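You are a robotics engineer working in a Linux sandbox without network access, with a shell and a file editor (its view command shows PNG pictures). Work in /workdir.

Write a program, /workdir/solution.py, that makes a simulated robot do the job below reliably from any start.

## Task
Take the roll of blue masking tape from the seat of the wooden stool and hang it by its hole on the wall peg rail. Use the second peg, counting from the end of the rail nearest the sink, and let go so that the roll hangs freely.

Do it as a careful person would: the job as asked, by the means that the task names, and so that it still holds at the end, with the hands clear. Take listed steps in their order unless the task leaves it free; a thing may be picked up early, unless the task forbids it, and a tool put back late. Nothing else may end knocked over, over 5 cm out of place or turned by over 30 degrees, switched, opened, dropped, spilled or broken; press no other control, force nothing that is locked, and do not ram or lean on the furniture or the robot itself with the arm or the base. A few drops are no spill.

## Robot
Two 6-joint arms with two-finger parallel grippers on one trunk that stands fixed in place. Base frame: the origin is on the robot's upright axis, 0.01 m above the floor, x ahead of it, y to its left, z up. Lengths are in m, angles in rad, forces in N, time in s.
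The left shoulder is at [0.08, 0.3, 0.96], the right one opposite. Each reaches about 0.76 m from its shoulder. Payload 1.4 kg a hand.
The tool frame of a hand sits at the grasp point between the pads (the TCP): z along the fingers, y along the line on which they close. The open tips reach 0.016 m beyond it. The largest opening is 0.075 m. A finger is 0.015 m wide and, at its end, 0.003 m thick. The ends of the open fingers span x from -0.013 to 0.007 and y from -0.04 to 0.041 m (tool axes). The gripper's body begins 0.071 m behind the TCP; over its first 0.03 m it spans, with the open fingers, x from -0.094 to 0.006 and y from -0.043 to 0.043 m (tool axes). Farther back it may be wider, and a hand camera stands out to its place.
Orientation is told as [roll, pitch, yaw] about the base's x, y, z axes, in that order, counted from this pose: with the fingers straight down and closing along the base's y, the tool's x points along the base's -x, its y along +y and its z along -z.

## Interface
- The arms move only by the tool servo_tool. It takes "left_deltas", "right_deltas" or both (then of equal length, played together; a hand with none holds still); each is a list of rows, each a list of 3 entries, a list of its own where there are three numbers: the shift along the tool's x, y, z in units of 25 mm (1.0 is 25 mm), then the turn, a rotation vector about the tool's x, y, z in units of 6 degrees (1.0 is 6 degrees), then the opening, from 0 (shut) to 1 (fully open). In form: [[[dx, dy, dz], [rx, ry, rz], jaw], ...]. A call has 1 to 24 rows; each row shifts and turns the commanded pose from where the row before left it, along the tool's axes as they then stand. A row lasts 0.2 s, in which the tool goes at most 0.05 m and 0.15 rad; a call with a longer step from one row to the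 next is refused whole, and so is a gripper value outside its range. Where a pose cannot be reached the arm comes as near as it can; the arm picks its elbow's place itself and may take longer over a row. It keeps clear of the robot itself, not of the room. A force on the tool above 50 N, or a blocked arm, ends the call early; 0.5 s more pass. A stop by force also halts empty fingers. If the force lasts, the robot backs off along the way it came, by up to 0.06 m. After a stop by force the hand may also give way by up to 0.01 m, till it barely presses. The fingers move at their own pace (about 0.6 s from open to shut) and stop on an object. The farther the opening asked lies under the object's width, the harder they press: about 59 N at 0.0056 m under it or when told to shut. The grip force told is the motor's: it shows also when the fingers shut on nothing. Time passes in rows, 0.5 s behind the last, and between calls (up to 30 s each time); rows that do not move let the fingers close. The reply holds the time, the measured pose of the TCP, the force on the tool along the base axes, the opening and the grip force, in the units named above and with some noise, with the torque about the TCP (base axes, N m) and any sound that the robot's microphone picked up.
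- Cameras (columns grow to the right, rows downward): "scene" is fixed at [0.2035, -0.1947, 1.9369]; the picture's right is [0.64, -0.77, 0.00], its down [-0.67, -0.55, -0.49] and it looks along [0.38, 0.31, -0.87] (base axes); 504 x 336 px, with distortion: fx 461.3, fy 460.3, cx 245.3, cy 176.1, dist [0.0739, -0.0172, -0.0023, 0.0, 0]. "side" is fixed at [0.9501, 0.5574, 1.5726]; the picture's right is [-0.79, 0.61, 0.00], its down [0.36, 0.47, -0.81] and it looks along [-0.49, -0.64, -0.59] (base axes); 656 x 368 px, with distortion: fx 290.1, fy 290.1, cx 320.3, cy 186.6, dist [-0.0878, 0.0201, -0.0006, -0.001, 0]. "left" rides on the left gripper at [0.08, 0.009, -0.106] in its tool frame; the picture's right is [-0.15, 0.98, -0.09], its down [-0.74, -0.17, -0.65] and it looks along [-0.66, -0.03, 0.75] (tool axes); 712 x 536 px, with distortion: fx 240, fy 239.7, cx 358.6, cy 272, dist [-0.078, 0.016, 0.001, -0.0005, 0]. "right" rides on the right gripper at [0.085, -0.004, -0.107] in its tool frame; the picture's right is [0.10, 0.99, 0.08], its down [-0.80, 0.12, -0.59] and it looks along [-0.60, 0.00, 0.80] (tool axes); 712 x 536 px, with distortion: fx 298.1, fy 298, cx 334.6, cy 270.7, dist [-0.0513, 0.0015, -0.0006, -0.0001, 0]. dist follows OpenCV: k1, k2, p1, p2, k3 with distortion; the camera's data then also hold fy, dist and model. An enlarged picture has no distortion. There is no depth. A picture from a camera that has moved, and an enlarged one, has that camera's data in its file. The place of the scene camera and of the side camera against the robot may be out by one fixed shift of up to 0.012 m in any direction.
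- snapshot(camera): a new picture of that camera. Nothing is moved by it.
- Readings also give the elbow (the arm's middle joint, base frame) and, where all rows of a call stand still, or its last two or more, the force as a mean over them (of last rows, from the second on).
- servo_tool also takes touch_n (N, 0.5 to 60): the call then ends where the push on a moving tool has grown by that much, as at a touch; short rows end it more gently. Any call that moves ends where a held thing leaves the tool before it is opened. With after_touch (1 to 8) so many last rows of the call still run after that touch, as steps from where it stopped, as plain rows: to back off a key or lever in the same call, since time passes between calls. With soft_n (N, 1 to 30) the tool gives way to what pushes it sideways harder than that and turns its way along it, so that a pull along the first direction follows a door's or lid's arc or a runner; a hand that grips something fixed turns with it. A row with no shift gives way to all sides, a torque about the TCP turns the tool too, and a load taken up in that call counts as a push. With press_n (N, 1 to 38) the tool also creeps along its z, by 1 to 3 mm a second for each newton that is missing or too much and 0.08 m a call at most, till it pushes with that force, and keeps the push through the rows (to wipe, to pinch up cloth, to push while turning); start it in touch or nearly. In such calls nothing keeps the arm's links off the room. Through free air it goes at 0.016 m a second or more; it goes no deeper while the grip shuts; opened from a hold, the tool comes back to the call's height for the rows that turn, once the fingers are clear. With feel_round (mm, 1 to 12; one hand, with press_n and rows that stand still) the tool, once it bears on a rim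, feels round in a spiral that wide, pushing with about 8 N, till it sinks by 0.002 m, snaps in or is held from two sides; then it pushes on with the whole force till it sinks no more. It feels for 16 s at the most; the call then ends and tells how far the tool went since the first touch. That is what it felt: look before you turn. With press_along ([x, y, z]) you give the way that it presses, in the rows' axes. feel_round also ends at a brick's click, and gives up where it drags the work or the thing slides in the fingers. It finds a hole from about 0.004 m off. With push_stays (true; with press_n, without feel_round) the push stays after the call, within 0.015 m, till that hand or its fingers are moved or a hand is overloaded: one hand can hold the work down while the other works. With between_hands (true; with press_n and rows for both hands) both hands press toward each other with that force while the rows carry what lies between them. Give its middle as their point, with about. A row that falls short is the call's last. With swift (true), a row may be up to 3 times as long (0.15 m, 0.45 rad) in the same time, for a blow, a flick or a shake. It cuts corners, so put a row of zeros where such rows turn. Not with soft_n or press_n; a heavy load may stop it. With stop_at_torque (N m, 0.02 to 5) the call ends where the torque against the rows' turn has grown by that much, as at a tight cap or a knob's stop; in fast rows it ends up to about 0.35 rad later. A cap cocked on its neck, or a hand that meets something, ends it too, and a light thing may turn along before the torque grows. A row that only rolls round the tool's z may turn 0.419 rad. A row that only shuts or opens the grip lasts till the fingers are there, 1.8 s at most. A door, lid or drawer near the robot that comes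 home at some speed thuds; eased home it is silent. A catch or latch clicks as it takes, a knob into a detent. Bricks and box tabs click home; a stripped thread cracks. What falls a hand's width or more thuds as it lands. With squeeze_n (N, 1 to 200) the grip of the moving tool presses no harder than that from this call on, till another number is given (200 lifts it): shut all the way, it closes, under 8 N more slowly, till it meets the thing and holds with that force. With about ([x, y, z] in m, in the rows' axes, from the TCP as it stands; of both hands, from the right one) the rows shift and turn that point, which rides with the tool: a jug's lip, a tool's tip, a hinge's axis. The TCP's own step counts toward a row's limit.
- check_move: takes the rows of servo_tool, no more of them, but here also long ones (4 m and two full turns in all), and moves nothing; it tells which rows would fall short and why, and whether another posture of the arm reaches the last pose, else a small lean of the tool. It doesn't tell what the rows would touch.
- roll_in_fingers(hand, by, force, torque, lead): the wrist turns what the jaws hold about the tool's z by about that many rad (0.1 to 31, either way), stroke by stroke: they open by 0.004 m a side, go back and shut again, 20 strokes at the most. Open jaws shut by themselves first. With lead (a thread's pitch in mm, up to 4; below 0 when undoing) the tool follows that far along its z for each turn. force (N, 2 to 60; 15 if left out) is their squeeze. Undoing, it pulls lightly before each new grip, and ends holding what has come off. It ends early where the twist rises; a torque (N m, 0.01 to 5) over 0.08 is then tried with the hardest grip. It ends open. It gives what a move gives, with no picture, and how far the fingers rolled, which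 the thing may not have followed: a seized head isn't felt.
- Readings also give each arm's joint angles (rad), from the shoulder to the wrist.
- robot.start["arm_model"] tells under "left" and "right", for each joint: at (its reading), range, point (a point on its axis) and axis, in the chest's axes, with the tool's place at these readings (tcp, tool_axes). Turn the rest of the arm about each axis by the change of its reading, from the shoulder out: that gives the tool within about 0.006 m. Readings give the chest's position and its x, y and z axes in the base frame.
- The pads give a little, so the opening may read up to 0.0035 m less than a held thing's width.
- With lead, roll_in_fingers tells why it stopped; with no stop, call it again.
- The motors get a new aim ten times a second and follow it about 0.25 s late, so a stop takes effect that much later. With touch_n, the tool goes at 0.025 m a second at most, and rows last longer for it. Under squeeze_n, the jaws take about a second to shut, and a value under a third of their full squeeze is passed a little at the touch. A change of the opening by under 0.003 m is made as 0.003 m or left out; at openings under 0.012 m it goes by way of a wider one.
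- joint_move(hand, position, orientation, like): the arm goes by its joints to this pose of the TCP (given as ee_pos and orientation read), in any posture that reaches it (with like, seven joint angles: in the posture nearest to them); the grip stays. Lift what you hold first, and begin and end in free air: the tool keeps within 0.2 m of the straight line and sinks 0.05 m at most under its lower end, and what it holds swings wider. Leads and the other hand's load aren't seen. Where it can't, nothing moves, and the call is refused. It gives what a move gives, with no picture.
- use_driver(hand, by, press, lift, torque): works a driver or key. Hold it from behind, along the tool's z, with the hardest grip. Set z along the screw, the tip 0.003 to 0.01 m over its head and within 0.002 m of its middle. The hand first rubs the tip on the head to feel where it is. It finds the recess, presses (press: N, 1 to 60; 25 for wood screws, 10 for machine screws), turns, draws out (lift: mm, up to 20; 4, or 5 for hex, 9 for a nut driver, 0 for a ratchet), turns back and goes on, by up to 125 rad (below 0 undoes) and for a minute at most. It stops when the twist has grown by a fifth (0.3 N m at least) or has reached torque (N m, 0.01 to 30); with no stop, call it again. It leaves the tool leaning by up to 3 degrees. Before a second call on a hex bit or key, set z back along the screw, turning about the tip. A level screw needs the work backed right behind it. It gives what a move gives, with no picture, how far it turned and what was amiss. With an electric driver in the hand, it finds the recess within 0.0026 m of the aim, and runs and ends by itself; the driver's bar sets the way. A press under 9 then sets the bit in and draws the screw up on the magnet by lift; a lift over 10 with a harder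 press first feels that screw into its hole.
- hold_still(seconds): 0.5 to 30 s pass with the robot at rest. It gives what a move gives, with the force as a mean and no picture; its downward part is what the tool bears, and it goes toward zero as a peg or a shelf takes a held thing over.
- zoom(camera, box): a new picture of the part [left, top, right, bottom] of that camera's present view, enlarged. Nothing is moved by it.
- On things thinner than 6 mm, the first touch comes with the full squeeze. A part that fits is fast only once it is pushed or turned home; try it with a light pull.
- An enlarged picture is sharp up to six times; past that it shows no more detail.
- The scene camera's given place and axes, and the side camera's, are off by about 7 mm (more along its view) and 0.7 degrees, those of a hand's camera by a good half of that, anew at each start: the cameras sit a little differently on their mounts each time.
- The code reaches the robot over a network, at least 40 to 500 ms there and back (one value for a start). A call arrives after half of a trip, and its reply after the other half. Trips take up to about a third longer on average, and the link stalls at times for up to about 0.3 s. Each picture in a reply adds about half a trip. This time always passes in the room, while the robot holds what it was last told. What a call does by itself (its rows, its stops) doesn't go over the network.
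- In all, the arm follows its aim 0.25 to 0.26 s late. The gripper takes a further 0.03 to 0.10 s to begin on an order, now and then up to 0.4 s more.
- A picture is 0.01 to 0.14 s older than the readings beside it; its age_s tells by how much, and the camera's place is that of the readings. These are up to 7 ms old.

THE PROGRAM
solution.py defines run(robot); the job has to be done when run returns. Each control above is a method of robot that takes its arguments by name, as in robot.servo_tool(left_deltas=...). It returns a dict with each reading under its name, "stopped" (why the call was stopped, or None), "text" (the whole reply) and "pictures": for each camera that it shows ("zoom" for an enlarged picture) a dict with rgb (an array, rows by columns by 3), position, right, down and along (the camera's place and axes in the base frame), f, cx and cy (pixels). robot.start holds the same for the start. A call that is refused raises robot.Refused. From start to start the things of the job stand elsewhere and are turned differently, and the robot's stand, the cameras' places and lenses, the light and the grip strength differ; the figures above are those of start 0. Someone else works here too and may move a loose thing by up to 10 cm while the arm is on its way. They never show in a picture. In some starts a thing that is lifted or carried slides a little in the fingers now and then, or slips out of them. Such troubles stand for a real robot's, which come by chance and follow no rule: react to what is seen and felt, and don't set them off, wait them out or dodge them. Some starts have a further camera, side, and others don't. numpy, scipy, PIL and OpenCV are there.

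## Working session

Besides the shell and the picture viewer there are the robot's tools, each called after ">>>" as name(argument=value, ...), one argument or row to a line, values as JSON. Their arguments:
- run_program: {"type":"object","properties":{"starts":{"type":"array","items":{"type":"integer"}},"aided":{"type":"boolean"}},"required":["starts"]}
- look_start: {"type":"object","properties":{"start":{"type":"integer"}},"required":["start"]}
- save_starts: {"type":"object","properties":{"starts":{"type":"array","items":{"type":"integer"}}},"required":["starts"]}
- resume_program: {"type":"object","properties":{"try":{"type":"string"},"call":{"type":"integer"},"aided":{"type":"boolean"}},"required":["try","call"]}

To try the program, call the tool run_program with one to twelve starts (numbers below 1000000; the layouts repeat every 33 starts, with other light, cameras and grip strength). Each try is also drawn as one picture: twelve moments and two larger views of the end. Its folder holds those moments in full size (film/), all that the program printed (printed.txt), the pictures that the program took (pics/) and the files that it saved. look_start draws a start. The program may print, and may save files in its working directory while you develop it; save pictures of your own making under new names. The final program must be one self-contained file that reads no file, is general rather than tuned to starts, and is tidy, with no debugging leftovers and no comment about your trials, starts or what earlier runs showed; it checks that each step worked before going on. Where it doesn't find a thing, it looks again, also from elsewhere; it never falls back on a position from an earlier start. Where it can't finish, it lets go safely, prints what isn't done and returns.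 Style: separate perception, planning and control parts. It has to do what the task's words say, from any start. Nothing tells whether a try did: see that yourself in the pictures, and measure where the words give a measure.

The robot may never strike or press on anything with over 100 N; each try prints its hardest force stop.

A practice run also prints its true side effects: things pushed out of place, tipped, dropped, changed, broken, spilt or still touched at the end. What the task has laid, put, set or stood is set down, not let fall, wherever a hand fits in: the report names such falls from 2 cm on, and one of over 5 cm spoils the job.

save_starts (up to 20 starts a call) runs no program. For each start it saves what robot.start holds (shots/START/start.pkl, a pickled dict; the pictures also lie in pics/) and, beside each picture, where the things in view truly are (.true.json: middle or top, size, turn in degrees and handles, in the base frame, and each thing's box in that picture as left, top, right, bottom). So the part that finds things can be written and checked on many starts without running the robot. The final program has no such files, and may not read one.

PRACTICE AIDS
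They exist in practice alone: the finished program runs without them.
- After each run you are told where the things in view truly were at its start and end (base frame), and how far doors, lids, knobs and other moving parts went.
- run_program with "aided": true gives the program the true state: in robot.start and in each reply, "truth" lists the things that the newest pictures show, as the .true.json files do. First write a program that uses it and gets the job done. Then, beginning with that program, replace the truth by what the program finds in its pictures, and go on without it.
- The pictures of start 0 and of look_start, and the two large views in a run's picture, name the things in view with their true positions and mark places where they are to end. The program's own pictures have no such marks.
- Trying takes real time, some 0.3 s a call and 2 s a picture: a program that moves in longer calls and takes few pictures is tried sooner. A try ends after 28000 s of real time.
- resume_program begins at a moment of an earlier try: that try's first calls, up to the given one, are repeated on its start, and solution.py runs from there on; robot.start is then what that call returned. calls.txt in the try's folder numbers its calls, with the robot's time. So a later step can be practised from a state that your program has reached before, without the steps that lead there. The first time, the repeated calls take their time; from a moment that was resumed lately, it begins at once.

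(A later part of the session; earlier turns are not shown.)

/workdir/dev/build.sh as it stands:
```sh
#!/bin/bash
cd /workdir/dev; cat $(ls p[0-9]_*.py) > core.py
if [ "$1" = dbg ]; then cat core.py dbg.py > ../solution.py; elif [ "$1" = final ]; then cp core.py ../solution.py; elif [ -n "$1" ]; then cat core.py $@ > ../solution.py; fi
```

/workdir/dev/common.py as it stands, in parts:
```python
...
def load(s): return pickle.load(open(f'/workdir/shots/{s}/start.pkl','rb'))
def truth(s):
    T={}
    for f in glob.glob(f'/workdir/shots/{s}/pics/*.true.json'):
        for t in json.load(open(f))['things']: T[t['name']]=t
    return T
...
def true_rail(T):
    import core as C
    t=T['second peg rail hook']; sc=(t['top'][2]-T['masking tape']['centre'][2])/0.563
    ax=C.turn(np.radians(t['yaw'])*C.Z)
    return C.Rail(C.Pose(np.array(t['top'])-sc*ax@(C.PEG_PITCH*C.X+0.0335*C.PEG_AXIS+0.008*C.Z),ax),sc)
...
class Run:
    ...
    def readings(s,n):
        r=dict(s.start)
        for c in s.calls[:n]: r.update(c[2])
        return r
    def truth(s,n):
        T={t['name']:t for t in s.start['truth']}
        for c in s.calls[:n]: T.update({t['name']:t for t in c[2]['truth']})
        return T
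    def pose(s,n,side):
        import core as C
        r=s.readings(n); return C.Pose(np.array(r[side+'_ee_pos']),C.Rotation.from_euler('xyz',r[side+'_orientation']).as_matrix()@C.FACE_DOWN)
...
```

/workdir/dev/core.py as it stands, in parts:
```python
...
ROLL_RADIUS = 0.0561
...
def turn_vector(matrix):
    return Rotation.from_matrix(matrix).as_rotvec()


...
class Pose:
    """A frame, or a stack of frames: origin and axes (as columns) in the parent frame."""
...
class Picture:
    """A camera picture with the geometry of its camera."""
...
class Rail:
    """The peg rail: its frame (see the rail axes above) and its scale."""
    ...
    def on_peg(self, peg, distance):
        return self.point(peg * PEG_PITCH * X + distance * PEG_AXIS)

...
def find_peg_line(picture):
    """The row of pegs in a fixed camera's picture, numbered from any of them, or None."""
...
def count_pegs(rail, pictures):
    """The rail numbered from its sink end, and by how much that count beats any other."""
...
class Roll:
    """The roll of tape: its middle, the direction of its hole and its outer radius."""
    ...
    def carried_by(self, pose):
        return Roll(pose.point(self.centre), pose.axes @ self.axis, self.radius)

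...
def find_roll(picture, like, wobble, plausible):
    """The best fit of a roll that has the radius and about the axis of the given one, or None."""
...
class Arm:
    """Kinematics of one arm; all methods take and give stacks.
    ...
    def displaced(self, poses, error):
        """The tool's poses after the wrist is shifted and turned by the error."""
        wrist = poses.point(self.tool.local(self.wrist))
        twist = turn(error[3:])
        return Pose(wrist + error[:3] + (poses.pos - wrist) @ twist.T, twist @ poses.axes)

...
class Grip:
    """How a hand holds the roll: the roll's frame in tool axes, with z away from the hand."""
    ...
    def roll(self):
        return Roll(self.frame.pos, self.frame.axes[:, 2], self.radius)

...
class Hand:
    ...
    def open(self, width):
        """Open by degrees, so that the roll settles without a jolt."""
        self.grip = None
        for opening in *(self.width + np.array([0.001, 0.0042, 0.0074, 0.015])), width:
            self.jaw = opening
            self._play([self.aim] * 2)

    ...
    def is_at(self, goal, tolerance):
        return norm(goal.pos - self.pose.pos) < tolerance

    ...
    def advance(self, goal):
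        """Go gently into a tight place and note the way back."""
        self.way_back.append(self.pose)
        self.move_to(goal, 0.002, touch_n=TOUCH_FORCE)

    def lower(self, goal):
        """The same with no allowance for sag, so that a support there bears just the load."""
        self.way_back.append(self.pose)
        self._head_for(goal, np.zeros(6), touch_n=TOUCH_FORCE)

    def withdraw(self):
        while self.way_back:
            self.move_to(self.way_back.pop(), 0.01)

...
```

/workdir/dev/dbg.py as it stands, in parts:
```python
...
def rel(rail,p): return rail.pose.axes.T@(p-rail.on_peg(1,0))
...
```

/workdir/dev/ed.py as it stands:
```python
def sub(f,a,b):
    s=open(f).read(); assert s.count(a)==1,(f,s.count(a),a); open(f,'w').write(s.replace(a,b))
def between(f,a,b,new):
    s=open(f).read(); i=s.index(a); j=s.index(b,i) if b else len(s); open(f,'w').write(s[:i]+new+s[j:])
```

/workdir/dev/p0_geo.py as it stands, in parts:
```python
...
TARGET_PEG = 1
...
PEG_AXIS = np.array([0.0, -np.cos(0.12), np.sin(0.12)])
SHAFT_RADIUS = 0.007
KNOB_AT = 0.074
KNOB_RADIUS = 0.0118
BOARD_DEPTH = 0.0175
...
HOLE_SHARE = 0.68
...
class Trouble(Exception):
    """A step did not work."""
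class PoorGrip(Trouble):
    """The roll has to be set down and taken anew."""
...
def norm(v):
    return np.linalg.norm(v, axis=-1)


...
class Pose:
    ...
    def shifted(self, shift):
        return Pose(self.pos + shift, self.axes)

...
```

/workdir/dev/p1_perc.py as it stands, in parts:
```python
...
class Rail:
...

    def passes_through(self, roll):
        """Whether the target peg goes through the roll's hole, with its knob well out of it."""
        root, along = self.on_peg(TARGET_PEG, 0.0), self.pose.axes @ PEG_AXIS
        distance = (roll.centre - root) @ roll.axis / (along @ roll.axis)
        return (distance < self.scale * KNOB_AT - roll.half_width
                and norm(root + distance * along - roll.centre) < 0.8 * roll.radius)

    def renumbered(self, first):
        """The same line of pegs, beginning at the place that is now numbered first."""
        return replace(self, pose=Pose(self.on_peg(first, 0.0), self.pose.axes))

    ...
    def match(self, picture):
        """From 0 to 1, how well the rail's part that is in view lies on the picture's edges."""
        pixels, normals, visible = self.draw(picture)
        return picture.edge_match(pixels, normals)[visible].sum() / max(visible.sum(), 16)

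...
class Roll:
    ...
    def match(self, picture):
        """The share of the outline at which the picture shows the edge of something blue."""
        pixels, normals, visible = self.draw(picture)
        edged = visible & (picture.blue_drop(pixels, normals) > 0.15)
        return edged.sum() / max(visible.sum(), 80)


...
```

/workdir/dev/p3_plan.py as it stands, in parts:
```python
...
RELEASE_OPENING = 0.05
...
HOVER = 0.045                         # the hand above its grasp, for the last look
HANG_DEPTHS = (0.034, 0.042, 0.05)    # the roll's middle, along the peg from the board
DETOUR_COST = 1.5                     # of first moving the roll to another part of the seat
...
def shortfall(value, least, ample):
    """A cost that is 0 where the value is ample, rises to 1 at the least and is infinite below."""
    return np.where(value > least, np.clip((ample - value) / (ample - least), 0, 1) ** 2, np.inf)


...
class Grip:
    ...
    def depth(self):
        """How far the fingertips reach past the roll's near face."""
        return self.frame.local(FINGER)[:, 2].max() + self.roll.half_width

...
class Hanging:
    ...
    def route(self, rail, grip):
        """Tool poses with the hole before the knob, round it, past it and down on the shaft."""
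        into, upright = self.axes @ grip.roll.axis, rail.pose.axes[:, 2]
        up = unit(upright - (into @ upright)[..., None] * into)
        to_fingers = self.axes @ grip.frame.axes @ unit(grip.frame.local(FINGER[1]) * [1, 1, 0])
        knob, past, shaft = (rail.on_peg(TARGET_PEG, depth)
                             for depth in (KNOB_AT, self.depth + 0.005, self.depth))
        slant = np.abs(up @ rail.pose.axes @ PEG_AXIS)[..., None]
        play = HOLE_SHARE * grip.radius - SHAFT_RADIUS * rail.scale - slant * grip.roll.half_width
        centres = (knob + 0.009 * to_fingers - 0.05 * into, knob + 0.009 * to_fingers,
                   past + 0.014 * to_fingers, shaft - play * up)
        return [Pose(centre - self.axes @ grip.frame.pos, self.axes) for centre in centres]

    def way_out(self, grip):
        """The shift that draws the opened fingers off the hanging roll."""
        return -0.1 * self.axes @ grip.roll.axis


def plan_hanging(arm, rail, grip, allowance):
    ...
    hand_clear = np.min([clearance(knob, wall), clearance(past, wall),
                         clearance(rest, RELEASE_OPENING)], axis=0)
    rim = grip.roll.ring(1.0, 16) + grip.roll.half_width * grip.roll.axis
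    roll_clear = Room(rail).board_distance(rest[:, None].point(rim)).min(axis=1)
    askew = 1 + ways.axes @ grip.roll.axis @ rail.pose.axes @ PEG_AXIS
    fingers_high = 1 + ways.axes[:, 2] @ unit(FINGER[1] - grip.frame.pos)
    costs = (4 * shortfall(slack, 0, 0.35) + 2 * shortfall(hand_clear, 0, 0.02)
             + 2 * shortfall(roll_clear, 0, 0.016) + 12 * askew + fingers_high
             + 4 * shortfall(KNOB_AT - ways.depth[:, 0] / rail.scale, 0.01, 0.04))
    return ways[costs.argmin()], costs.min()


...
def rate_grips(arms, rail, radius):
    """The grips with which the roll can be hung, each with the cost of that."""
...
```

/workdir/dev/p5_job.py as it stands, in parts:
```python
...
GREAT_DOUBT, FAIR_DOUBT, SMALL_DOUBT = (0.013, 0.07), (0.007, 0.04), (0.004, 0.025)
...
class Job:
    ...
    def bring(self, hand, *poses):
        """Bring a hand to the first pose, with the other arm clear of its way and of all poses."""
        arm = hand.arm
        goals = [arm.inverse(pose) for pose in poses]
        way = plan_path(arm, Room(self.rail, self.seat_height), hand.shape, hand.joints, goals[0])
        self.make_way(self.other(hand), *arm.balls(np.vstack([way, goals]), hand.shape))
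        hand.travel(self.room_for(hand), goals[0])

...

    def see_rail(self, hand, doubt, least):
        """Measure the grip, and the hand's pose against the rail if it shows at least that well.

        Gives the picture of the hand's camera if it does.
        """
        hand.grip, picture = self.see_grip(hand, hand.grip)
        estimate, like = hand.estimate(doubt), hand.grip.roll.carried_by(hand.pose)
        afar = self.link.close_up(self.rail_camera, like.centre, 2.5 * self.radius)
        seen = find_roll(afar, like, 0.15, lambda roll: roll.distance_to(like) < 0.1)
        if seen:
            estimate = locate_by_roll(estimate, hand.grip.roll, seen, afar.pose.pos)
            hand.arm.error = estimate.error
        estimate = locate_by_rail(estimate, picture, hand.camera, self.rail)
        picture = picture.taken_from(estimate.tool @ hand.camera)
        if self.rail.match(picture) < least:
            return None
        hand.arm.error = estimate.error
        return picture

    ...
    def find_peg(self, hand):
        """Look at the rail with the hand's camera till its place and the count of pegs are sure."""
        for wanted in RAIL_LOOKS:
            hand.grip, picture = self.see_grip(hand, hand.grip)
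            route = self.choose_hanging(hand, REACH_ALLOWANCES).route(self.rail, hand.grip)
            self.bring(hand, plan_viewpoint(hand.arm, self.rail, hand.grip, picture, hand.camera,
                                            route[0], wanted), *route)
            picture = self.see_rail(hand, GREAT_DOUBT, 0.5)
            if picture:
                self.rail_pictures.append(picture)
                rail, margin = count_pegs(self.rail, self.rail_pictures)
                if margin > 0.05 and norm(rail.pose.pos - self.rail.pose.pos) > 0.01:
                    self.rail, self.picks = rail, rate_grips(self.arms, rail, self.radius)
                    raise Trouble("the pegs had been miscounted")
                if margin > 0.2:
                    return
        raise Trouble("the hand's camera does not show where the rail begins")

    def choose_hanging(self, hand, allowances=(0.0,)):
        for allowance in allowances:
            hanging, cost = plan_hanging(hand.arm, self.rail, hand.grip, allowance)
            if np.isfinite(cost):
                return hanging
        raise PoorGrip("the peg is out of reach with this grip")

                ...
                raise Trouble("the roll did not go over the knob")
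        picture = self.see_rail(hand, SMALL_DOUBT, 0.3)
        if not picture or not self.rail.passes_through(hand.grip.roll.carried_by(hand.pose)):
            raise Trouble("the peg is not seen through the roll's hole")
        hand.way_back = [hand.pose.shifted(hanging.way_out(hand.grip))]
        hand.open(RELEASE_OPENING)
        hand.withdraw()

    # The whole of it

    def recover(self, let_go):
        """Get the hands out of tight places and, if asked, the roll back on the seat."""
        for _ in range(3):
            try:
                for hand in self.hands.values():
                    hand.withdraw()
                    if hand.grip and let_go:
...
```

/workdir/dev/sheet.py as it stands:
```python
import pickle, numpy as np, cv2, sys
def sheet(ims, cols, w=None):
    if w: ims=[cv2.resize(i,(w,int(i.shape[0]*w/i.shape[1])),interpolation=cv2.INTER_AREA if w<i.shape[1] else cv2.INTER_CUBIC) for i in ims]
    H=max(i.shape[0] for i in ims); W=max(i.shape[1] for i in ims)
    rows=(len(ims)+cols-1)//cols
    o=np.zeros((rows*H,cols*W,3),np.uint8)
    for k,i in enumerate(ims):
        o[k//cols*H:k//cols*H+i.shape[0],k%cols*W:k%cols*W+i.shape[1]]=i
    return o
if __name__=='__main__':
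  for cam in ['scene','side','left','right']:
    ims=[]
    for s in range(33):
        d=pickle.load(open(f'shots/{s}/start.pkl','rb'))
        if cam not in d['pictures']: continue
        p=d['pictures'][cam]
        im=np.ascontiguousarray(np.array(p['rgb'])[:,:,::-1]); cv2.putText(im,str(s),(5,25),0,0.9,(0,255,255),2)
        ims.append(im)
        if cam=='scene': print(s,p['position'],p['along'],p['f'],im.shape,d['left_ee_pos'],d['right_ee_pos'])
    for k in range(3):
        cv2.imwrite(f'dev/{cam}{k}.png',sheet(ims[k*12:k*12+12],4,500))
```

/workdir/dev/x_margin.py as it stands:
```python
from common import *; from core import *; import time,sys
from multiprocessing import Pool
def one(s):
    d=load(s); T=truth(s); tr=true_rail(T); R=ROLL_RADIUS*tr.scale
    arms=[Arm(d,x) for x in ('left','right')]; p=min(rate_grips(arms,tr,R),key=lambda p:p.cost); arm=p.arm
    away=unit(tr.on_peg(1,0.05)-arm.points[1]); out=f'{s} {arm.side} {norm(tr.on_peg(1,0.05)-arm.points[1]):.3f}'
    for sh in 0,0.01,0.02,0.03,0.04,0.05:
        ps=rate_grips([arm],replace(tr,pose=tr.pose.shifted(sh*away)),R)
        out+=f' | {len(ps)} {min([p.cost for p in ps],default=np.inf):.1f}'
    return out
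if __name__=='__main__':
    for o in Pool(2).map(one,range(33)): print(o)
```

```bash
cd /workdir/dev && cat > v_rel.py <<'E'
from common import *; import core as C, sys,re,os
from multiprocessing import Pool
def one(d):
    r=Run(os.path.basename(d)); ms=[m[1] for m in r.d['marks'] if m[0]=='see']
    if not ms: return
    m=ms[-1]; tr=true_rail(r.truth(0)); A=tr.pose.axes; rel=lambda n: A.T@(np.array(r.truth(n)['masking tape']['centre'])-tr.on_peg(1,0))
    a,b=rel(m['n']+1),rel(len(r.calls)); 
    if abs(b[2])>0.1: return
    arm=C.Arm(r.start,m['side']); P=arm.displaced(r.pose(m['n'],m['side']),m['after']); g=C.Grip(C.Pose(*m['grip'][0]),m['grip'][1]); w=g.roll.carried_by(P)
    f=A.T@(P.pos-w.centre); clock=np.degrees(np.arctan2(f[0],f[2])); ax=A.T@w.axis
    rail=C.Rail(C.Pose(*m['rail'][0]),m['rail'][1]); est=rail.pose.axes.T@(w.centre-rail.on_peg(1,0))
    slant=abs(ax[2]+0.12); restz=-(C.HOLE_SHARE*g.radius-C.SHAFT_RADIUS*rail.scale)
    gap_est=est[2]+0.12*(est[1]-0.035*ax[2])-restz-slant*w.half_width
    gap=a[2]+0.12*(a[1]-0.035*ax[2])-(b[2]+0.12*(b[1]+0.004))-slant*w.half_width
    P2=r.pose(m['n']+6,m['side']); P1=r.pose(m['n'],m['side']); F=A.T@np.array(r.readings(m['n'])[m['side']+'_contact_force'])
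    lean=-np.degrees(C.turn_vector(g.frame.axes)[1])
    return (gap*1e3,f"{os.path.basename(d):15s} {m['side'][0]} lean {lean:4.0f} clock {clock:5.0f} yaw {ax[0]:5.2f} pitch {ax[2]:5.2f} gap {gap*1e3:5.1f} est {gap_est*1e3:5.1f} x {a[0]*1e3:3.0f} y {a[1]*1e3/tr.scale:4.0f} -> {b[1]*1e3/tr.scale:4.0f} dy {(b[1]-a[1])*1e3:4.0f} spring {np.round(A.T@(P2.pos-P1.pos)*1e3).astype(int)} Fz {F[2]:.0f}")
if __name__=='__main__':
    ds=[d for k in sys.argv[1:] for d in glob.glob(f'/workdir/runs/{k}_start*')]
    for o in sorted(filter(None,Pool(2).map(one,ds))): print(o[1])
E
OMP_NUM_THREADS=1 python3 v_rel.py 014 015 021 024 025 026
```

```text
021_start125    r lean  -31 clock  -175 yaw -0.34 pitch  0.12 gap  -2.0 est  -0.8 x  -3 y  -37 ->  -13 dy   24 spring [ 0  0 -2] Fz 0
024_start229    r lean  -16 clock   160 yaw -0.00 pitch  0.02 gap  -1.4 est  -2.3 x  -6 y  -32 ->  -40 dy   -8 spring [2 0 1] Fz 6
025_start144    r lean    7 clock  -170 yaw -0.26 pitch  0.14 gap  -1.4 est  -0.7 x  -3 y  -38 ->  -15 dy   25 spring [-1 -1  0] Fz 5
014_start102    l lean   -2 clock  -163 yaw  0.01 pitch  0.12 gap  -0.9 est  -0.4 x  -0 y  -27 ->  -12 dy   15 spring [  0 -94 -20] Fz 1
024_start224    r lean    3 clock  -172 yaw -0.34 pitch  0.13 gap  -0.9 est  -0.3 x  -4 y  -39 ->  -42 dy   -3 spring [ 1  3 -4] Fz 4
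015_start117    l lean   14 clock  -159 yaw  0.00 pitch  0.00 gap  -0.8 est  -1.3 x   1 y  -29 ->  -12 dy   16 spring [   0 -100    2] Fz 4
021_start126    r lean   13 clock  -161 yaw -0.12 pitch  0.13 gap  -0.8 est  -1.4 x  -3 y  -39 ->  -43 dy   -4 spring [-1  0 -1] Fz 6
014_start107    l lean  -22 clock   168 yaw -0.04 pitch  0.01 gap  -0.8 est  -0.6 x  -1 y  -29 ->  -13 dy   15 spring [  6 -95  -2] Fz 1
015_start119    l lean    5 clock  -162 yaw  0.00 pitch  0.01 gap  -0.7 est  -0.4 x   2 y  -28 ->  -13 dy   13 spring [  1 -96 -10] Fz 2
024_start214    r lean  -22 clock   152 yaw -0.23 pitch  0.13 gap  -0.5 est  -1.2 x   0 y  -35 ->  -41 dy   -6 spring [1 0 3] Fz -2
024_start225    r lean  -29 clock  -174 yaw -0.25 pitch  0.14 gap  -0.5 est  -1.5 x  -5 y  -38 ->  -15 dy   25 spring [ 0 -1  3] Fz -0
021_start129    l lean   -4 clock  -158 yaw -0.11 pitch -0.01 gap  -0.4 est  -1.2 x  -4 y  -38 ->  -41 dy   -3 spring [1 0 2] Fz 2
024_start243    r lean   22 clock  -153 yaw -0.14 pitch  0.13 gap  -0.3 est  -1.6 x  -2 y  -33 ->  -25 dy    8 spring [-1  0  0] Fz 4
014_start106    l lean  -15 clock   176 yaw  0.01 pitch  0.13 gap  -0.3 est   0.1 x   1 y  -30 ->  -15 dy   16 spring [   1 -102   -8] Fz 4
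014_start108    l lean    4 clock  -162 yaw -0.01 pitch  0.02 gap  -0.2 est  -0.5 x   2 y  -29 ->  -20 dy    8 spring [  2 -99  -6] Fz 3
015_start114    l lean  -24 clock   177 yaw -0.02 pitch  0.02 gap  -0.2 est  -0.6 x  -2 y  -30 ->  -13 dy   16 spring [  2 -95  -8] Fz 2
024_start159    r lean  -33 clock  -172 yaw -0.25 pitch  0.13 gap  -0.2 est  -1.0 x  -4 y  -36 ->  -14 dy   24 spring [-1 -1 -1] Fz 3
021_start115    r lean  -27 clock  -166 yaw -0.22 pitch  0.19 gap  -0.1 est  -0.8 x  -7 y  -28 ->  -14 dy   15 spring [ 2  3 -3] Fz 7
014_start105    l lean    6 clock  -162 yaw  0.00 pitch  0.00 gap  -0.1 est   0.1 x   1 y  -31 ->  -13 dy   18 spring [  2 -95   0] Fz 1
014_start109    l lean  -18 clock  -167 yaw  0.01 pitch  0.02 gap   0.2 est  -0.1 x  -0 y  -29 ->  -32 dy   -4 spring [  -3 -101    1] Fz 2
014_start101    l lean  -21 clock   169 yaw -0.01 pitch -0.01 gap   0.2 est  -0.5 x  -1 y  -31 ->  -24 dy    8 spring [   4 -101    4] Fz 2
021_start122    r lean  -33 clock  -168 yaw -0.11 pitch  0.01 gap   0.4 est  -0.9 x  -3 y  -32 ->  -13 dy   20 spring [-1  0  0] Fz 6
015_start112    l lean   -3 clock  -168 yaw -0.01 pitch  0.01 gap   0.4 est  -0.4 x  -1 y  -31 ->  -35 dy   -4 spring [  1 -92  -4] Fz 2
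015_start115    r lean  -23 clock   149 yaw -0.32 pitch  0.03 gap   0.4 est  -0.5 x   3 y  -37 ->  -14 dy   25 spring [ 28 -93   0] Fz -6
015_start111    r lean   17 clock  -169 yaw -0.13 pitch  0.13 gap   0.5 est  -0.1 x  -0 y  -31 ->  -37 dy   -7 spring [ 13 -94 -18] Fz -4
014_start104    l lean    4 clock  -157 yaw  0.01 pitch -0.00 gap   0.5 est   1.0 x  -1 y  -37 ->  -40 dy   -3 spring [  1 -95  -5] Fz 0
025_start154    r lean  -24 clock   137 yaw -0.24 pitch  0.13 gap   0.6 est  -0.0 x   2 y  -35 ->  -43 dy   -9 spring [-2  0 -3] Fz 0
014_start55     r lean  -17 clock   145 yaw -0.14 pitch  0.25 gap   0.7 est   0.1 x   2 y  -34 ->  -35 dy   -2 spring [  8 -91 -29] Fz -3
015_start118    l lean    6 clock  -161 yaw -0.00 pitch  0.02 gap   0.7 est  -0.3 x  -0 y  -29 ->  -21 dy    8 spring [  2 -97   0] Fz 1
021_start123    r lean  -23 clock  -175 yaw -0.14 pitch  0.12 gap   0.8 est  -0.8 x  -1 y  -31 ->  -24 dy    8 spring [3 6 5] Fz 4
024_start232    r lean    2 clock   170 yaw -0.11 pitch  0.24 gap   0.9 est  -0.5 x  -1 y  -35 ->  -20 dy   16 spring [0 1 1] Fz -6
026_start286    r lean  -17 clock   144 yaw -0.12 pitch  0.23 gap   0.9 est   0.1 x   3 y  -33 ->  -34 dy   -1 spring [ 1 -1  3] Fz -6
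015_start113    l lean    5 clock  -162 yaw -0.02 pitch  0.00 gap   1.0 est   1.5 x  -1 y  -28 ->  -18 dy    9 spring [  5 -95  -5] Fz 0
021_start100    r lean  -33 clock   179 yaw -0.24 pitch  0.25 gap   1.1 est   0.0 x  -6 y  -35 ->  -32 dy    3 spring [ 0  1 -4] Fz 3
021_start130    r lean  -17 clock   168 yaw -0.00 pitch  0.01 gap   1.1 est  -1.0 x  -5 y  -32 ->  -27 dy    5 spring [ 0  0 -1] Fz 4
024_start221    r lean  -33 clock  -175 yaw  0.01 pitch  0.13 gap   1.4 est  -0.2 x  -5 y  -28 ->  -42 dy  -14 spring [-1 -2  3] Fz 4
024_start258    r lean  -28 clock   177 yaw -0.26 pitch  0.23 gap   1.6 est   0.1 x  -4 y  -36 ->  -17 dy   20 spring [0 0 0] Fz 3
025_start159    r lean  -23 clock   179 yaw -0.25 pitch  0.25 gap   1.6 est   0.3 x  -4 y  -34 ->  -42 dy   -8 spring [-1 -1  0] Fz 3
026_start144    r lean   13 clock  -165 yaw -0.10 pitch  0.11 gap   1.7 est   0.9 x  -3 y  -32 ->  -22 dy   10 spring [-1 -1 -1] Fz 5
024_start220    r lean  -16 clock   145 yaw -0.13 pitch  0.23 gap   1.7 est   0.3 x   1 y  -33 ->  -24 dy   10 spring [ 1  1 -1] Fz 4
024_start210    r lean  -24 clock   178 yaw -0.23 pitch  0.25 gap   1.9 est  -0.2 x  -1 y  -35 ->  -21 dy   14 spring [-1 -1 -3] Fz 5
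014_start103    l lean   -6 clock  -164 yaw  0.01 pitch  0.02 gap   2.1 est   2.1 x  -0 y  -29 ->  -33 dy   -4 spring [  1 -99  -2] Fz 3
024_start253    r lean  -17 clock   143 yaw -0.10 pitch  0.25 gap   2.1 est   2.3 x   5 y  -33 ->  -15 dy   20 spring [ 0  1 -1] Fz 4
015_start116    l lean  -23 clock   144 yaw -0.13 pitch  0.12 gap   2.2 est   1.3 x   2 y  -43 ->  -14 dy   30 spring [ 11 -93 -19] Fz -0
021_start127    l lean  -20 clock   151 yaw -0.00 pitch  0.23 gap   2.6 est   0.5 x   6 y  -32 ->  -22 dy   11 spring [0 0 2] Fz 1
015_start110    l lean  -18 clock   167 yaw  0.00 pitch -0.01 gap   2.6 est   1.8 x  -0 y  -27 ->  -21 dy    6 spring [  1 -95   3] Fz -2
021_start128    l lean    7 clock   161 yaw  0.01 pitch -0.01 gap   2.8 est   1.7 x   0 y  -30 ->  -26 dy    4 spring [0 0 1] Fz 1
026_start223    l lean  -25 clock   145 yaw -0.15 pitch  0.12 gap   3.1 est   3.3 x   6 y  -46 ->  -31 dy   16 spring [ 1  0 -1] Fz -5
014_start32     l lean    6 clock  -161 yaw -0.01 pitch  0.22 gap   3.5 est   1.5 x  -0 y  -32 ->  -19 dy   13 spring [  1 -98 -25] Fz 0
015_start120    l lean  -25 clock   144 yaw -0.02 pitch  0.15 gap   3.8 est   2.7 x   3 y  -45 ->  -16 dy   30 spring [  1 -94 -19] Fz 2
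026_start226    r lean  -32 clock  -174 yaw -0.37 pitch  0.26 gap   5.0 est   5.6 x  -5 y  -48 ->  -13 dy   37 spring [-2 -1 -1] Fz 5
026_start215    l lean  -24 clock   141 yaw -0.12 pitch  0.12 gap   5.5 est   3.2 x   5 y  -45 ->  -42 dy    3 spring [0 0 0] Fz 1
014_start100    r lean  -24 clock   177 yaw -0.36 pitch  0.25 gap   5.5 est   5.3 x  -1 y  -47 ->  -16 dy   33 spring [ 34 -92 -28] Fz 6
021_start124    l lean  -22 clock   153 yaw -0.13 pitch  0.25 gap   6.4 est   5.5 x   5 y  -44 ->  -42 dy    2 spring [ 0  1 -3] Fz -1
015_start121    r lean  -18 clock   154 yaw -0.25 pitch  0.27 gap   6.5 est   6.2 x   1 y  -46 ->  -18 dy   30 spring [ 26 -94 -24] Fz 0
026_start154    r lean  -16 clock   154 yaw -0.24 pitch  0.26 gap   6.6 est   6.3 x   3 y  -46 ->  -48 dy   -2 spring [-1  2 -4] Fz 2
021_start121    r lean  -16 clock   146 yaw -0.19 pitch  0.25 gap   6.7 est   5.5 x   6 y  -44 ->  -37 dy    7 spring [-2  1 -6] Fz -0
```

```bash
cd /workdir/dev && cat > x_fail.py <<'E'
from common import *; from core import *
D='/workdir/runs/028_start1011/pics/'
def P(n): return Picture({**json.load(open(D+n+'.json')),'rgb':cv2.imread(D+n+'.png')[:,:,::-1]})
p=P('001_scene'); rail=count_pegs(find_peg_line(p),[p])[0]; R=ROLL_RADIUS*rail.scale; ims=[]
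for n in '042_zoom','046_zoom':
    z=P(n); like=Roll(rail.on_peg(1,0.05)-0.02*Z,rail.pose.axes[:,1],R); r=find_roll(z,like,0.2,lambda r:True)
    print(n,(rail.pose.axes.T@(r.centre-rail.on_peg(1,0))*1e3/rail.scale).round(),(rail.pose.axes.T@r.axis).round(2))
E
python3 x_fail.py
python3 - <<'E'
from ed import *
P='p3_plan.py'
sub(P,"HANG_DEPTHS = (0.034, 0.042, 0.05)    #","HANG_DEPTHS = (0.032, 0.038)          #")
sub(P,"self.depth + 0.005, self.depth","self.depth + 0.012, self.depth")
sub(P,"past + 0.014 * to_fingers","past + 0.017 * to_fingers")
E
./build.sh final; sed -i 's/range(33)/[1,5,12,17,21,22,25,27,28]/' x_margin.py; OMP_NUM_THREADS=1 python3 x_margin.py
```

```text
042_zoom [ 10. -60.  -0.] [-0.01  1.    0.09]
046_zoom [  4. -56. -14.] [-0.02  1.    0.09]
1 right 0.718 | 18 0.7 | 18 1.1 | 18 1.9 | 15 3.0 | 12 4.6 | 3 6.7
5 left 0.736 | 18 0.3 | 18 0.7 | 16 1.8 | 15 3.4 | 2 5.6 | 15 3.4
12 right 0.703 | 18 0.7 | 18 1.1 | 16 1.8 | 15 2.6 | 10 3.7 | 5 4.9
17 left 0.754 | 18 1.4 | 16 2.5 | 6 4.1 | 16 2.5 | 6 4.1 | 16 2.5
21 right 0.714 | 18 0.8 | 18 1.4 | 16 2.2 | 13 3.4 | 4 4.6 | 2 6.4
22 right 0.759 | 15 2.6 | 13 4.1 | 2 7.0 | 13 4.1 | 2 7.0 | 13 4.1
25 left 0.765 | 16 2.6 | 5 4.3 | 16 2.6 | 5 4.3 | 16 2.6 | 5 4.3
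27 right 0.723 | 18 0.8 | 18 1.5 | 17 2.3 | 13 3.7 | 6 5.6 | 13 3.7
28 left 0.751 | 18 1.1 | 18 1.9 | 15 3.3 | 2 5.3 | 15 3.3 | 18 1.9
```

```bash
cd /workdir/dev && python3 - <<'E'
from ed import *
P='p3_plan.py'; J='p5_job.py'
sub(P,"HANG_DEPTHS = (0.032, 0.038)          #","HANG_DEPTHS = (0.032, 0.037, 0.042)   #")
sub(P,"4 * shortfall(KNOB_AT - ways.depth[:, 0] / rail.scale, 0.01, 0.04))","4 * shortfall(SHAFT_LENGTH - ways.depth[:, 0] / rail.scale, 0.008, 0.024))")
sub('p0_geo.py',"SHAFT_RADIUS = 0.007\n","SHAFT_RADIUS = 0.007\nSHAFT_LENGTH = 0.058  # from there on it widens into the knob\n")
between('p1_perc.py','    def passes_through(self, roll):','    def renumbered(','''    def bears(self, roll):
        """Whether the top of the roll's hole lies on the target peg's shaft, behind the knob."""
        root, along = self.on_peg(TARGET_PEG, 0.0), self.pose.axes @ PEG_AXIS
        distance = (roll.centre - root) @ roll.axis / (along @ roll.axis)
        to_peg = root + distance * along - roll.centre
        gap = HOLE_SHARE * roll.radius - SHAFT_RADIUS * self.scale - to_peg[2]
        return (distance + roll.half_width < SHAFT_LENGTH * self.scale
                and gap < 0.006 and norm(to_peg) < 0.8 * roll.radius)

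''')
between(J,'''        raise PoorGrip("the peg is out of reach with this grip")''','''    # The whole of it''','''        self.picks = rate_grips(self.arms, self.rail, self.radius)  # with the reach as measured
        raise PoorGrip("the peg is out of reach with this grip")

    def sighted_route(self, hand, hanging, doubt):
        """The route onto the peg, after a new look at the grip and the rail."""
        if not self.see_rail(hand, doubt):
            raise Trouble("the hand's camera lost sight of the rail")
        return hanging.route(self.rail, hand.grip)

    def thread(self, hand, hanging):
        """Bring the roll's hole before the knob, round it and past it."""
        for stage, doubt in enumerate((FAIR_DOUBT, SMALL_DOUBT, SMALL_DOUBT)):
            goal = self.sighted_route(hand, hanging, doubt)[stage]
            hand.advance(goal)
            if not hand.is_at(goal, 0.01):
                raise Trouble("the roll did not go over the knob")

    def rest_on_peg(self, hand, hanging):
        """Lower the roll, a little farther each time, till the peg's shaft is seen to bear it."""
        goal = self.sighted_route(hand, hanging, SMALL_DOUBT)[-1]
        for farther in 0.0, 0.004, 0.008:
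            hand.lower(goal.shifted(farther * self.rail.pose.axes @ (Y - Z)))
            goal = self.sighted_route(hand, hanging, SMALL_DOUBT)[-1]
            if self.rail.bears(hand.grip.roll.carried_by(hand.pose)):
                return
        raise Trouble("the roll is not seen to rest on the peg behind its knob")

    def hang(self, hand):
        """Put the held roll on the peg, let go and draw back."""
        self.find_peg(hand)
        hanging = self.choose_hanging(hand)
        self.bring(hand, *hanging.route(self.rail, hand.grip))
        self.tried_peg = True
        self.thread(hand, hanging)
        self.rest_on_peg(hand, hanging)
        hand.way_back = [hand.pose.shifted(hanging.way_out(hand.grip))]
        hand.open(RELEASE_OPENING)
        hand.withdraw()

''')
sub(J,'''    def see_rail(self, hand, doubt, least):
        """Measure the grip, and the hand's pose against the rail if it shows at least that well.

        Gives the picture of the hand's camera if it does.
''','''    def see_rail(self, hand, doubt):
        """Measure the grip, and the hand's pose against the rail.

        Gives the picture of the hand's camera, or None if the rail does not show in it.
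''')
sub(J,"self.rail.match(picture) < least","self.rail.match(picture) < 0.48")
sub(J,"self.see_rail(hand, GREAT_DOUBT, 0.5)","self.see_rail(hand, GREAT_DOUBT)")
E
./build.sh dbg; awk 'length>100{print FILENAME":"FNR": "length}' p?_*.py; OMP_NUM_THREADS=1 python3 x_margin.py; python3 -c "
for l in (21,22,25,17,28,1,27): print(l,[s for s in range(300,400) if s%33==l])"
```

```text
1 right 0.718 | 18 0.8 | 18 1.2 | 18 2.2 | 17 3.2 | 14 4.9 | 6 6.9
5 left 0.736 | 18 0.4 | 18 0.8 | 17 1.9 | 15 3.6 | 4 5.6 | 15 3.6
12 right 0.703 | 18 0.8 | 18 1.2 | 17 1.9 | 16 2.8 | 13 3.8 | 8 5.2
17 left 0.754 | 18 1.6 | 16 2.7 | 14 4.4 | 16 2.7 | 14 4.4 | 16 2.7
21 right 0.714 | 18 0.9 | 18 1.5 | 17 2.4 | 15 3.5 | 10 4.9 | 4 6.6
22 right 0.759 | 16 2.8 | 13 4.4 | 5 6.2 | 13 4.4 | 5 6.2 | 13 4.4
25 left 0.765 | 16 2.8 | 10 4.6 | 16 2.8 | 10 4.6 | 16 2.8 | 10 4.6
27 right 0.723 | 18 0.9 | 18 1.6 | 18 2.6 | 16 3.9 | 11 5.7 | 1 8.5
28 left 0.751 | 18 1.2 | 18 2.1 | 16 3.5 | 4 5.4 | 16 3.5 | 4 5.4
21 [318, 351, 384]
22 [319, 352, 385]
25 [322, 355, 388]
17 [314, 347, 380]
28 [325, 358, 391]
1 [331, 364, 397]
27 [324, 357, 390]
```

>>> run_program(
  starts=[1011,318,351,319,352,322,355,314,347,325,331,324],
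  aided=true,
)

```text
start 1011: the program ran to its end; ended at 105 s after 47 calls; force stops 0; side effects: none; picture: runs/031_start1011/film.png
truly, at the start (base frame, m): masking tape middle [0.588, 0.194, 0.78], turned -76.0 degrees; second peg rail hook top [0.633, -0.065, 1.363], turned -131.0 degrees; bar stool middle [0.523, 0.134, 0.383], turned 139.0 degrees
truly, at the end (base frame, m): masking tape middle [0.631, -0.064, 1.321], turned -30.0 degrees; second peg rail hook top [0.633, -0.065, 1.363], turned -131.0 degrees
The roll hangs on the second peg.

start 318: the program ran to its end; ended at 121 s after 70 calls; force stops 0; side effects: none; picture: runs/031_start318/film.png
truly, at the start (base frame, m): masking tape middle [0.588, 0.194, 0.78], turned -76.0 degrees; second peg rail hook top [0.633, -0.065, 1.363], turned -131.0 degrees; bar stool middle [0.524, 0.134, 0.383], turned 139.0 degrees
truly, at the end (base frame, m): masking tape middle [0.634, -0.066, 1.32], turned -119.0 degrees; second peg rail hook top [0.633, -0.065, 1.363], turned -131.0 degrees
The roll hangs on the second peg.

start 351: the program ran to its end; ended at 91 s after 46 calls; force stops 0; side effects: none; picture: runs/031_start351/film.png
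truly, at the start (base frame, m): masking tape middle [0.588, 0.194, 0.78], turned -76.0 degrees; second peg rail hook top [0.633, -0.065, 1.363], turned -131.0 degrees; bar stool middle [0.524, 0.134, 0.383], turned 139.0 degrees
truly, at the end (base frame, m): masking tape middle [0.625, -0.058, 1.322], turned -46.0 degrees; second peg rail hook top [0.633, -0.065, 1.363], turned -131.0 degrees
The roll hangs on the second peg.

start 319: the program ran to its end; ended at 97 s after 45 calls; force stops 0; side effects: none; picture: runs/031_start319/film.png
truly, at the start (base frame, m): masking tape middle [0.545, -0.237, 0.815], turned -56.0 degrees; second peg rail hook top [0.661, -0.528, 1.419], turned -141.0 degrees; bar stool middle [0.579, -0.31, 0.402], turned 130.0 degrees
truly, at the end (base frame, m): masking tape middle [0.654, -0.52, 1.377], turned -126.0 degrees; second peg rail hook top [0.661, -0.528, 1.419], turned -141.0 degrees
The roll hangs on the second peg.

start 352: the program ran to its end; ended at 92 s after 49 calls; force stops 0; side effects: none; picture: runs/031_start352/film.png
truly, at the start (base frame, m): masking tape middle [0.545, -0.237, 0.815], turned -56.0 degrees; second peg rail hook top [0.661, -0.528, 1.419], turned -141.0 degrees; bar stool middle [0.579, -0.31, 0.402], turned 130.0 degrees
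truly, at the end (base frame, m): masking tape middle [0.664, -0.529, 1.376], turned -124.0 degrees; second peg rail hook top [0.661, -0.528, 1.419], turned -141.0 degrees
The roll hangs on the second peg.

start 322: the program ran to its end; ended at 383 s after 293 calls; force stops 0; side effects: none; picture: runs/031_start322/film.png
truly, at the start (base frame, m): masking tape middle [0.576, 0.126, 0.784], turned -19.0 degrees; second peg rail hook top [0.651, -0.049, 1.365], turned -134.0 degrees; bar stool middle [0.556, 0.139, 0.388], turned 134.0 degrees
truly, at the end (base frame, m): masking tape middle [0.443, 0.112, 0.784], turned -9.0 degrees; second peg rail hook top [0.651, -0.049, 1.365], turned -134.0 degrees; bar stool middle [0.556, 0.139, 0.388], turned 134.0 degrees
A step failed: the peg is out of reach with this grip.
A step failed: the grip is too shallow.
A step failed: the grip is too shallow.
A step failed: the grip is too shallow.
A step failed: the grip is too shallow.
A step failed: the grip is too shallow.
A step failed: the grip is too shallow.
A step failed: no hand got a grip that can hang the roll.
Not done: the roll does not hang on the second peg, as no attempt left it there.

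start 355: the program ran to its end; ended at 89 s after 43 calls; force stops 0; side effects: none; picture: runs/031_start355/film.png
truly, at the start (base frame, m): masking tape middle [0.577, 0.126, 0.784], turned -19.0 degrees; second peg rail hook top [0.651, -0.049, 1.365], turned -134.0 degrees; bar stool middle [0.558, 0.139, 0.388], turned 134.0 degrees
truly, at the end (base frame, m): masking tape middle [0.647, -0.047, 1.323], turned -130.0 degrees; second peg rail hook top [0.651, -0.049, 1.365], turned -134.0 degrees
The roll hangs on the second peg.

start 314: the program ran to its end; ended at 99 s after 55 calls; force stops 0; side effects: none; picture: runs/031_start314/film.png
truly, at the start (base frame, m): masking tape middle [0.597, 0.238, 0.772], turned -78.0 degrees; second peg rail hook top [0.668, -0.003, 1.356], turned -131.0 degrees; bar stool middle [0.577, 0.159, 0.374], turned 141.0 degrees
truly, at the end (base frame, m): masking tape middle [0.66, 0.005, 1.315], turned -112.0 degrees; second peg rail hook top [0.668, -0.003, 1.356], turned -131.0 degrees
A step failed: the roll is no longer where it was.
The roll hangs on the second peg.

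start 347: the program ran to its end; ended at 93 s after 50 calls; force stops 0; side effects: none; picture: runs/031_start347/film.png
truly, at the start (base frame, m): masking tape middle [0.597, 0.239, 0.772], turned -78.0 degrees; second peg rail hook top [0.668, -0.003, 1.356], turned -131.0 degrees; bar stool middle [0.576, 0.158, 0.374], turned 141.0 degrees
truly, at the end (base frame, m): masking tape middle [0.663, 0.001, 1.314], turned -70.0 degrees; second peg rail hook top [0.668, -0.003, 1.356], turned -131.0 degrees
The roll hangs on the second peg.

start 325: the program ran to its end; ended at 95 s after 47 calls; force stops 0; side effects: none; picture: runs/031_start325/film.png
truly, at the start (base frame, m): masking tape middle [0.475, 0.12, 0.795], turned -147.0 degrees; second peg rail hook top [0.617, -0.041, 1.391], turned -132.0 degrees; bar stool middle [0.523, 0.146, 0.388], turned 135.0 degrees
truly, at the end (base frame, m): masking tape middle [0.63, -0.053, 1.346], turned 59.0 degrees; second peg rail hook top [0.617, -0.041, 1.391], turned -132.0 degrees
The roll hangs on the second peg.

start 331: the program ran to its end; ended at 105 s after 57 calls; force stops 0; side effects: none; picture: runs/031_start331/film.png
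truly, at the start (base frame, m): masking tape middle [0.546, 0.068, 0.796], turned -17.0 degrees; second peg rail hook top [0.661, -0.192, 1.388], turned -134.0 degrees
truly, at the end (base frame, m): masking tape middle [0.676, -0.208, 1.343], turned 45.0 degrees; second peg rail hook top [0.661, -0.192, 1.388], turned -134.0 degrees
A step failed: the roll is no longer where it was.
The roll hangs on the second peg.

start 324: the program ran to its end; ended at 103 s after 55 calls; force stops 0; side effects: none; picture: runs/031_start324/film.png
truly, at the start (base frame, m): masking tape middle [0.553, -0.043, 0.797], turned -104.0 degrees; second peg rail hook top [0.662, -0.179, 1.391], turned -133.0 degrees; bar stool middle [0.554, 0.022, 0.391], turned 137.0 degrees
truly, at the end (base frame, m): masking tape middle [0.66, -0.178, 1.349], turned -115.0 degrees; second peg rail hook top [0.662, -0.179, 1.391], turned -133.0 degrees; bar stool middle [0.554, 0.022, 0.391], turned 137.0 degrees
The roll hangs on the second peg.
```

```bash
cd /workdir/dev && OMP_NUM_THREADS=1 python3 v_rel.py 031 | cut -c1-110; cut -c1-140 ../runs/031_start322/log.txt | grep -vE "travel|HANGS|by_roll|search err" | head -56;  grep PLAN ../runs/031_start322/log.txt | tail -n +5 | cut -c1-100
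```

```text
031_start352    r lean  -19 clock   143 yaw -0.22 pitch  0.13 gap  -0.5 est  -0.3 x   3 y  -31 ->  -31 dy    0
031_start324    r lean    2 clock  -173 yaw -0.27 pitch  0.17 gap  -0.2 est  -0.1 x  -6 y  -36 ->  -35 dy    1
031_start1011   l lean  -33 clock  -156 yaw  0.00 pitch  0.12 gap   0.2 est  -0.9 x  -6 y  -32 ->  -35 dy   -3
031_start331    r lean  -25 clock   174 yaw -0.26 pitch  0.13 gap   0.4 est  -0.4 x  -3 y  -31 ->  -12 dy   19
031_start318    l lean  -31 clock  -150 yaw  0.00 pitch  0.12 gap   0.5 est   1.3 x  -4 y  -35 ->  -32 dy    3
031_start351    l lean  -39 clock  -153 yaw  0.03 pitch -0.05 gap   0.8 est  -0.3 x  -4 y  -36 ->  -44 dy   -8
031_start347    l lean  -33 clock  -157 yaw -0.01 pitch  0.12 gap   0.8 est  -1.2 x  -6 y  -33 ->  -39 dy   -7
031_start314    l lean   -5 clock   179 yaw -0.01 pitch  0.22 gap   0.9 est   0.9 x  -1 y  -30 ->  -44 dy  -14
031_start319    r lean  -24 clock   144 yaw -0.27 pitch  0.13 gap   1.3 est   1.6 x   3 y  -31 ->  -43 dy  -13
031_start325    l lean  -24 clock   150 yaw -0.12 pitch  0.12 gap   1.6 est   0.2 x   6 y  -34 ->  -17 dy   18
031_start355    l lean  -33 clock   131 yaw -0.14 pitch -0.01 gap   1.9 est  -0.1 x   6 y  -40 ->  -37 dy    2
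1 0s count margin 0.61 shift 0
1 0s rail err [0 0 5] 0.6 1.008
3 0s PLAN left lean -24.0 side 1.0 cost 3.04 spot None
5 12s lying (array([-4, -4, -8]), array([-1.5, -0.5]), 'vs expected', array([  4,  -6, -21]))
7 15s lying (array([ 1, -3, -6]), array([-1.9, -0.4]), 'vs expected', array([5, 2, 2]))
11 20s advance True [-2  1  0] [ 0.3 -0.5  2.3] slack 0.5
12 20s   grip change [ 4  1 -1] [1.1 0.1] depth 24 match 0.9 w 0.062
14 22s   grip change [-5 -1 -3] [-0.6  3.2] depth 24 match 0.85 w 0.0179
18 26s hanging d [38] into [-0.12  0.99  0.12] y 0.74 slack 0.09 clear [22]
21 32s   locate sup 0.82 step [-2 -2  3] [-2.5 -0.2 -0.3] ev [-0.28  0.42  0.64  0.63  0.64  0.55  0.04  0.  ]
21 32s   see_rail True est [ -79 -263  -20] RELERR [-3 -6 -1] armerr [-19   5   5] [-3.  -1.6  0.1]
21 32s count margin 1.47 shift 0
21 32s TROUBLE in choose_hanging the peg is out of reach with this grip
21 32s TROUBLE in hang the peg is out of reach with this grip
24 49s lower True [ 3  1 -3] [-2.2  0.8  0.3] slack 0.7
29 55s open 0.062
34 59s PLAN left lean 14.0 side 1.0 cost 5.55 spot [0.472 0.103 0.784]
36 66s lying (array([-5,  0, -8]), array([-0.9, -2.3]), 'vs expected', array([  0,  -4, -12]))
39 70s lying (array([ 0, -1, -8]), array([-2.5, -1.8]), 'vs expected', array([ 5, -1,  1]))
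43 75s advance True [ 0  0 -3] [ 5.  -2.9  6.7] slack 0.34
44 75s   grip change [2 2 2] [-0.2 -0. ] depth 21 match 0.87 w 0.0621
46 77s   grip change [-5 -3  4] [ 0.9 -1.1] depth 21 match 0.87 w 0.0225
51 85s lower True [ 2  1 -3] [-0.3 -0.5  2.4] slack 0.68
56 91s open 0.062
62 95s PLAN right lean 32.0 side 1.0 cost 3.59 spot None
65 109s lying (array([-2,  1, -4]), array([1.4, 0.5]), 'vs expected', array([  8,   3, -12]))
67 111s lying (array([-1,  3, -3]), array([ 1.7, -1.3]), 'vs expected', array([1, 3, 1]))
71 116s advance True [-2 -3 -3] [3.4 2.2 2.9] slack 0.28
72 116s   grip change [-2 -2  3] [-0.8 -1.1] depth 13 match 0.82 w 0.062
74 118s   grip change [ 4 -3  9] [3.5 0.3] depth 7 match 0.77 w 0.0215
79 125s open 0.062
79 125s TROUBLE in fetch the grip is too shallow
83 127s PLAN right lean 32.0 side 1.0 cost 3.69 spot None
85 132s lying (array([ 1, -2, -2]), array([0.7, 0.1]), 'vs expected', array([  8,  -4, -10]))
88 135s lying (array([-1,  3, -3]), array([ 0.6, -0.6]), 'vs expected', array([-2,  5,  0]))
92 140s advance True [-3 -4 -4] [9.1 6.4 1.1] slack 0.27
93 140s   grip change [ 0 -2  4] [-2.7 -0.9] depth 11 match 0.77 w 0.0619
95 143s   grip change [ 1 -5  9] [-1.5 -1.8] depth 7 match 0.76 w 0.023
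100 149s open 0.062
100 149s TROUBLE in fetch the grip is too shallow
104 151s PLAN right lean 32.0 side 1.0 cost 3.74 spot None
106 156s lying (array([ 1, -2, -2]), array([ 0.8, -0.3]), 'vs expected', array([  9,  -3, -12]))
109 159s lying (array([-1,  2, -2]), array([ 0.5, -0.9]), 'vs expected', array([-2,  4,  0]))
113 164s advance True [-1 -2 -3] [-4.6 -2.1  3.5] slack 0.27
114 164s   grip change [0 0 5] [-0.4  0.1] depth 10 match 0.77 w 0.0616
116 167s   grip change [ 1 -4  9] [-0.8 -1.3] depth 6 match 0.77 w 0.0229
121 173s open 0.062
121 173s TROUBLE in fetch the grip is too shallow
125 175s PLAN right lean 32.0 side 1.0 cost 3.6 spot None
127 181s lying (array([-2,  0, -2]), array([ 0.4, -0.4]), 'vs expected', array([  6,  -2, -10]))
129 184s lying (array([-2,  3, -3]), array([ 0.4, -0. ]), 'vs expected', array([0, 2, 0]))
133 189s advance True [-3 -2 -5] [3.6 0.7 4.9] slack 0.41
134 189s   grip change [2 0 5] [-3.2 -0.3] depth 10 match 0.75 w 0.0617
136 191s   grip change [ 5 -2 11] [ 1.3 -0.9] depth 5 match 0.76 w 0.0215
141 198s open 0.062
141 198s TROUBLE in fetch the grip is too shallow
104 151s PLAN right lean 32.0 side 1.0 cost 3.74 spot None
125 175s PLAN right lean 32.0 side 1.0 cost 3.6 spot None
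145 200s PLAN right lean 32.0 side 1.0 cost 3.44 spot None
166 224s PLAN right lean 32.0 side 1.0 cost 3.42 spot None
187 253s PLAN right lean 32.0 side 1.0 cost 3.33 spot None
215 286s PLAN right lean 32.0 side 1.0 cost 3.27 spot None
241 318s PLAN right lean 32.0 side 1.0 cost 3.21 spot None
268 350s PLAN right lean 32.0 side 1.0 cost 3.25 spot None
```

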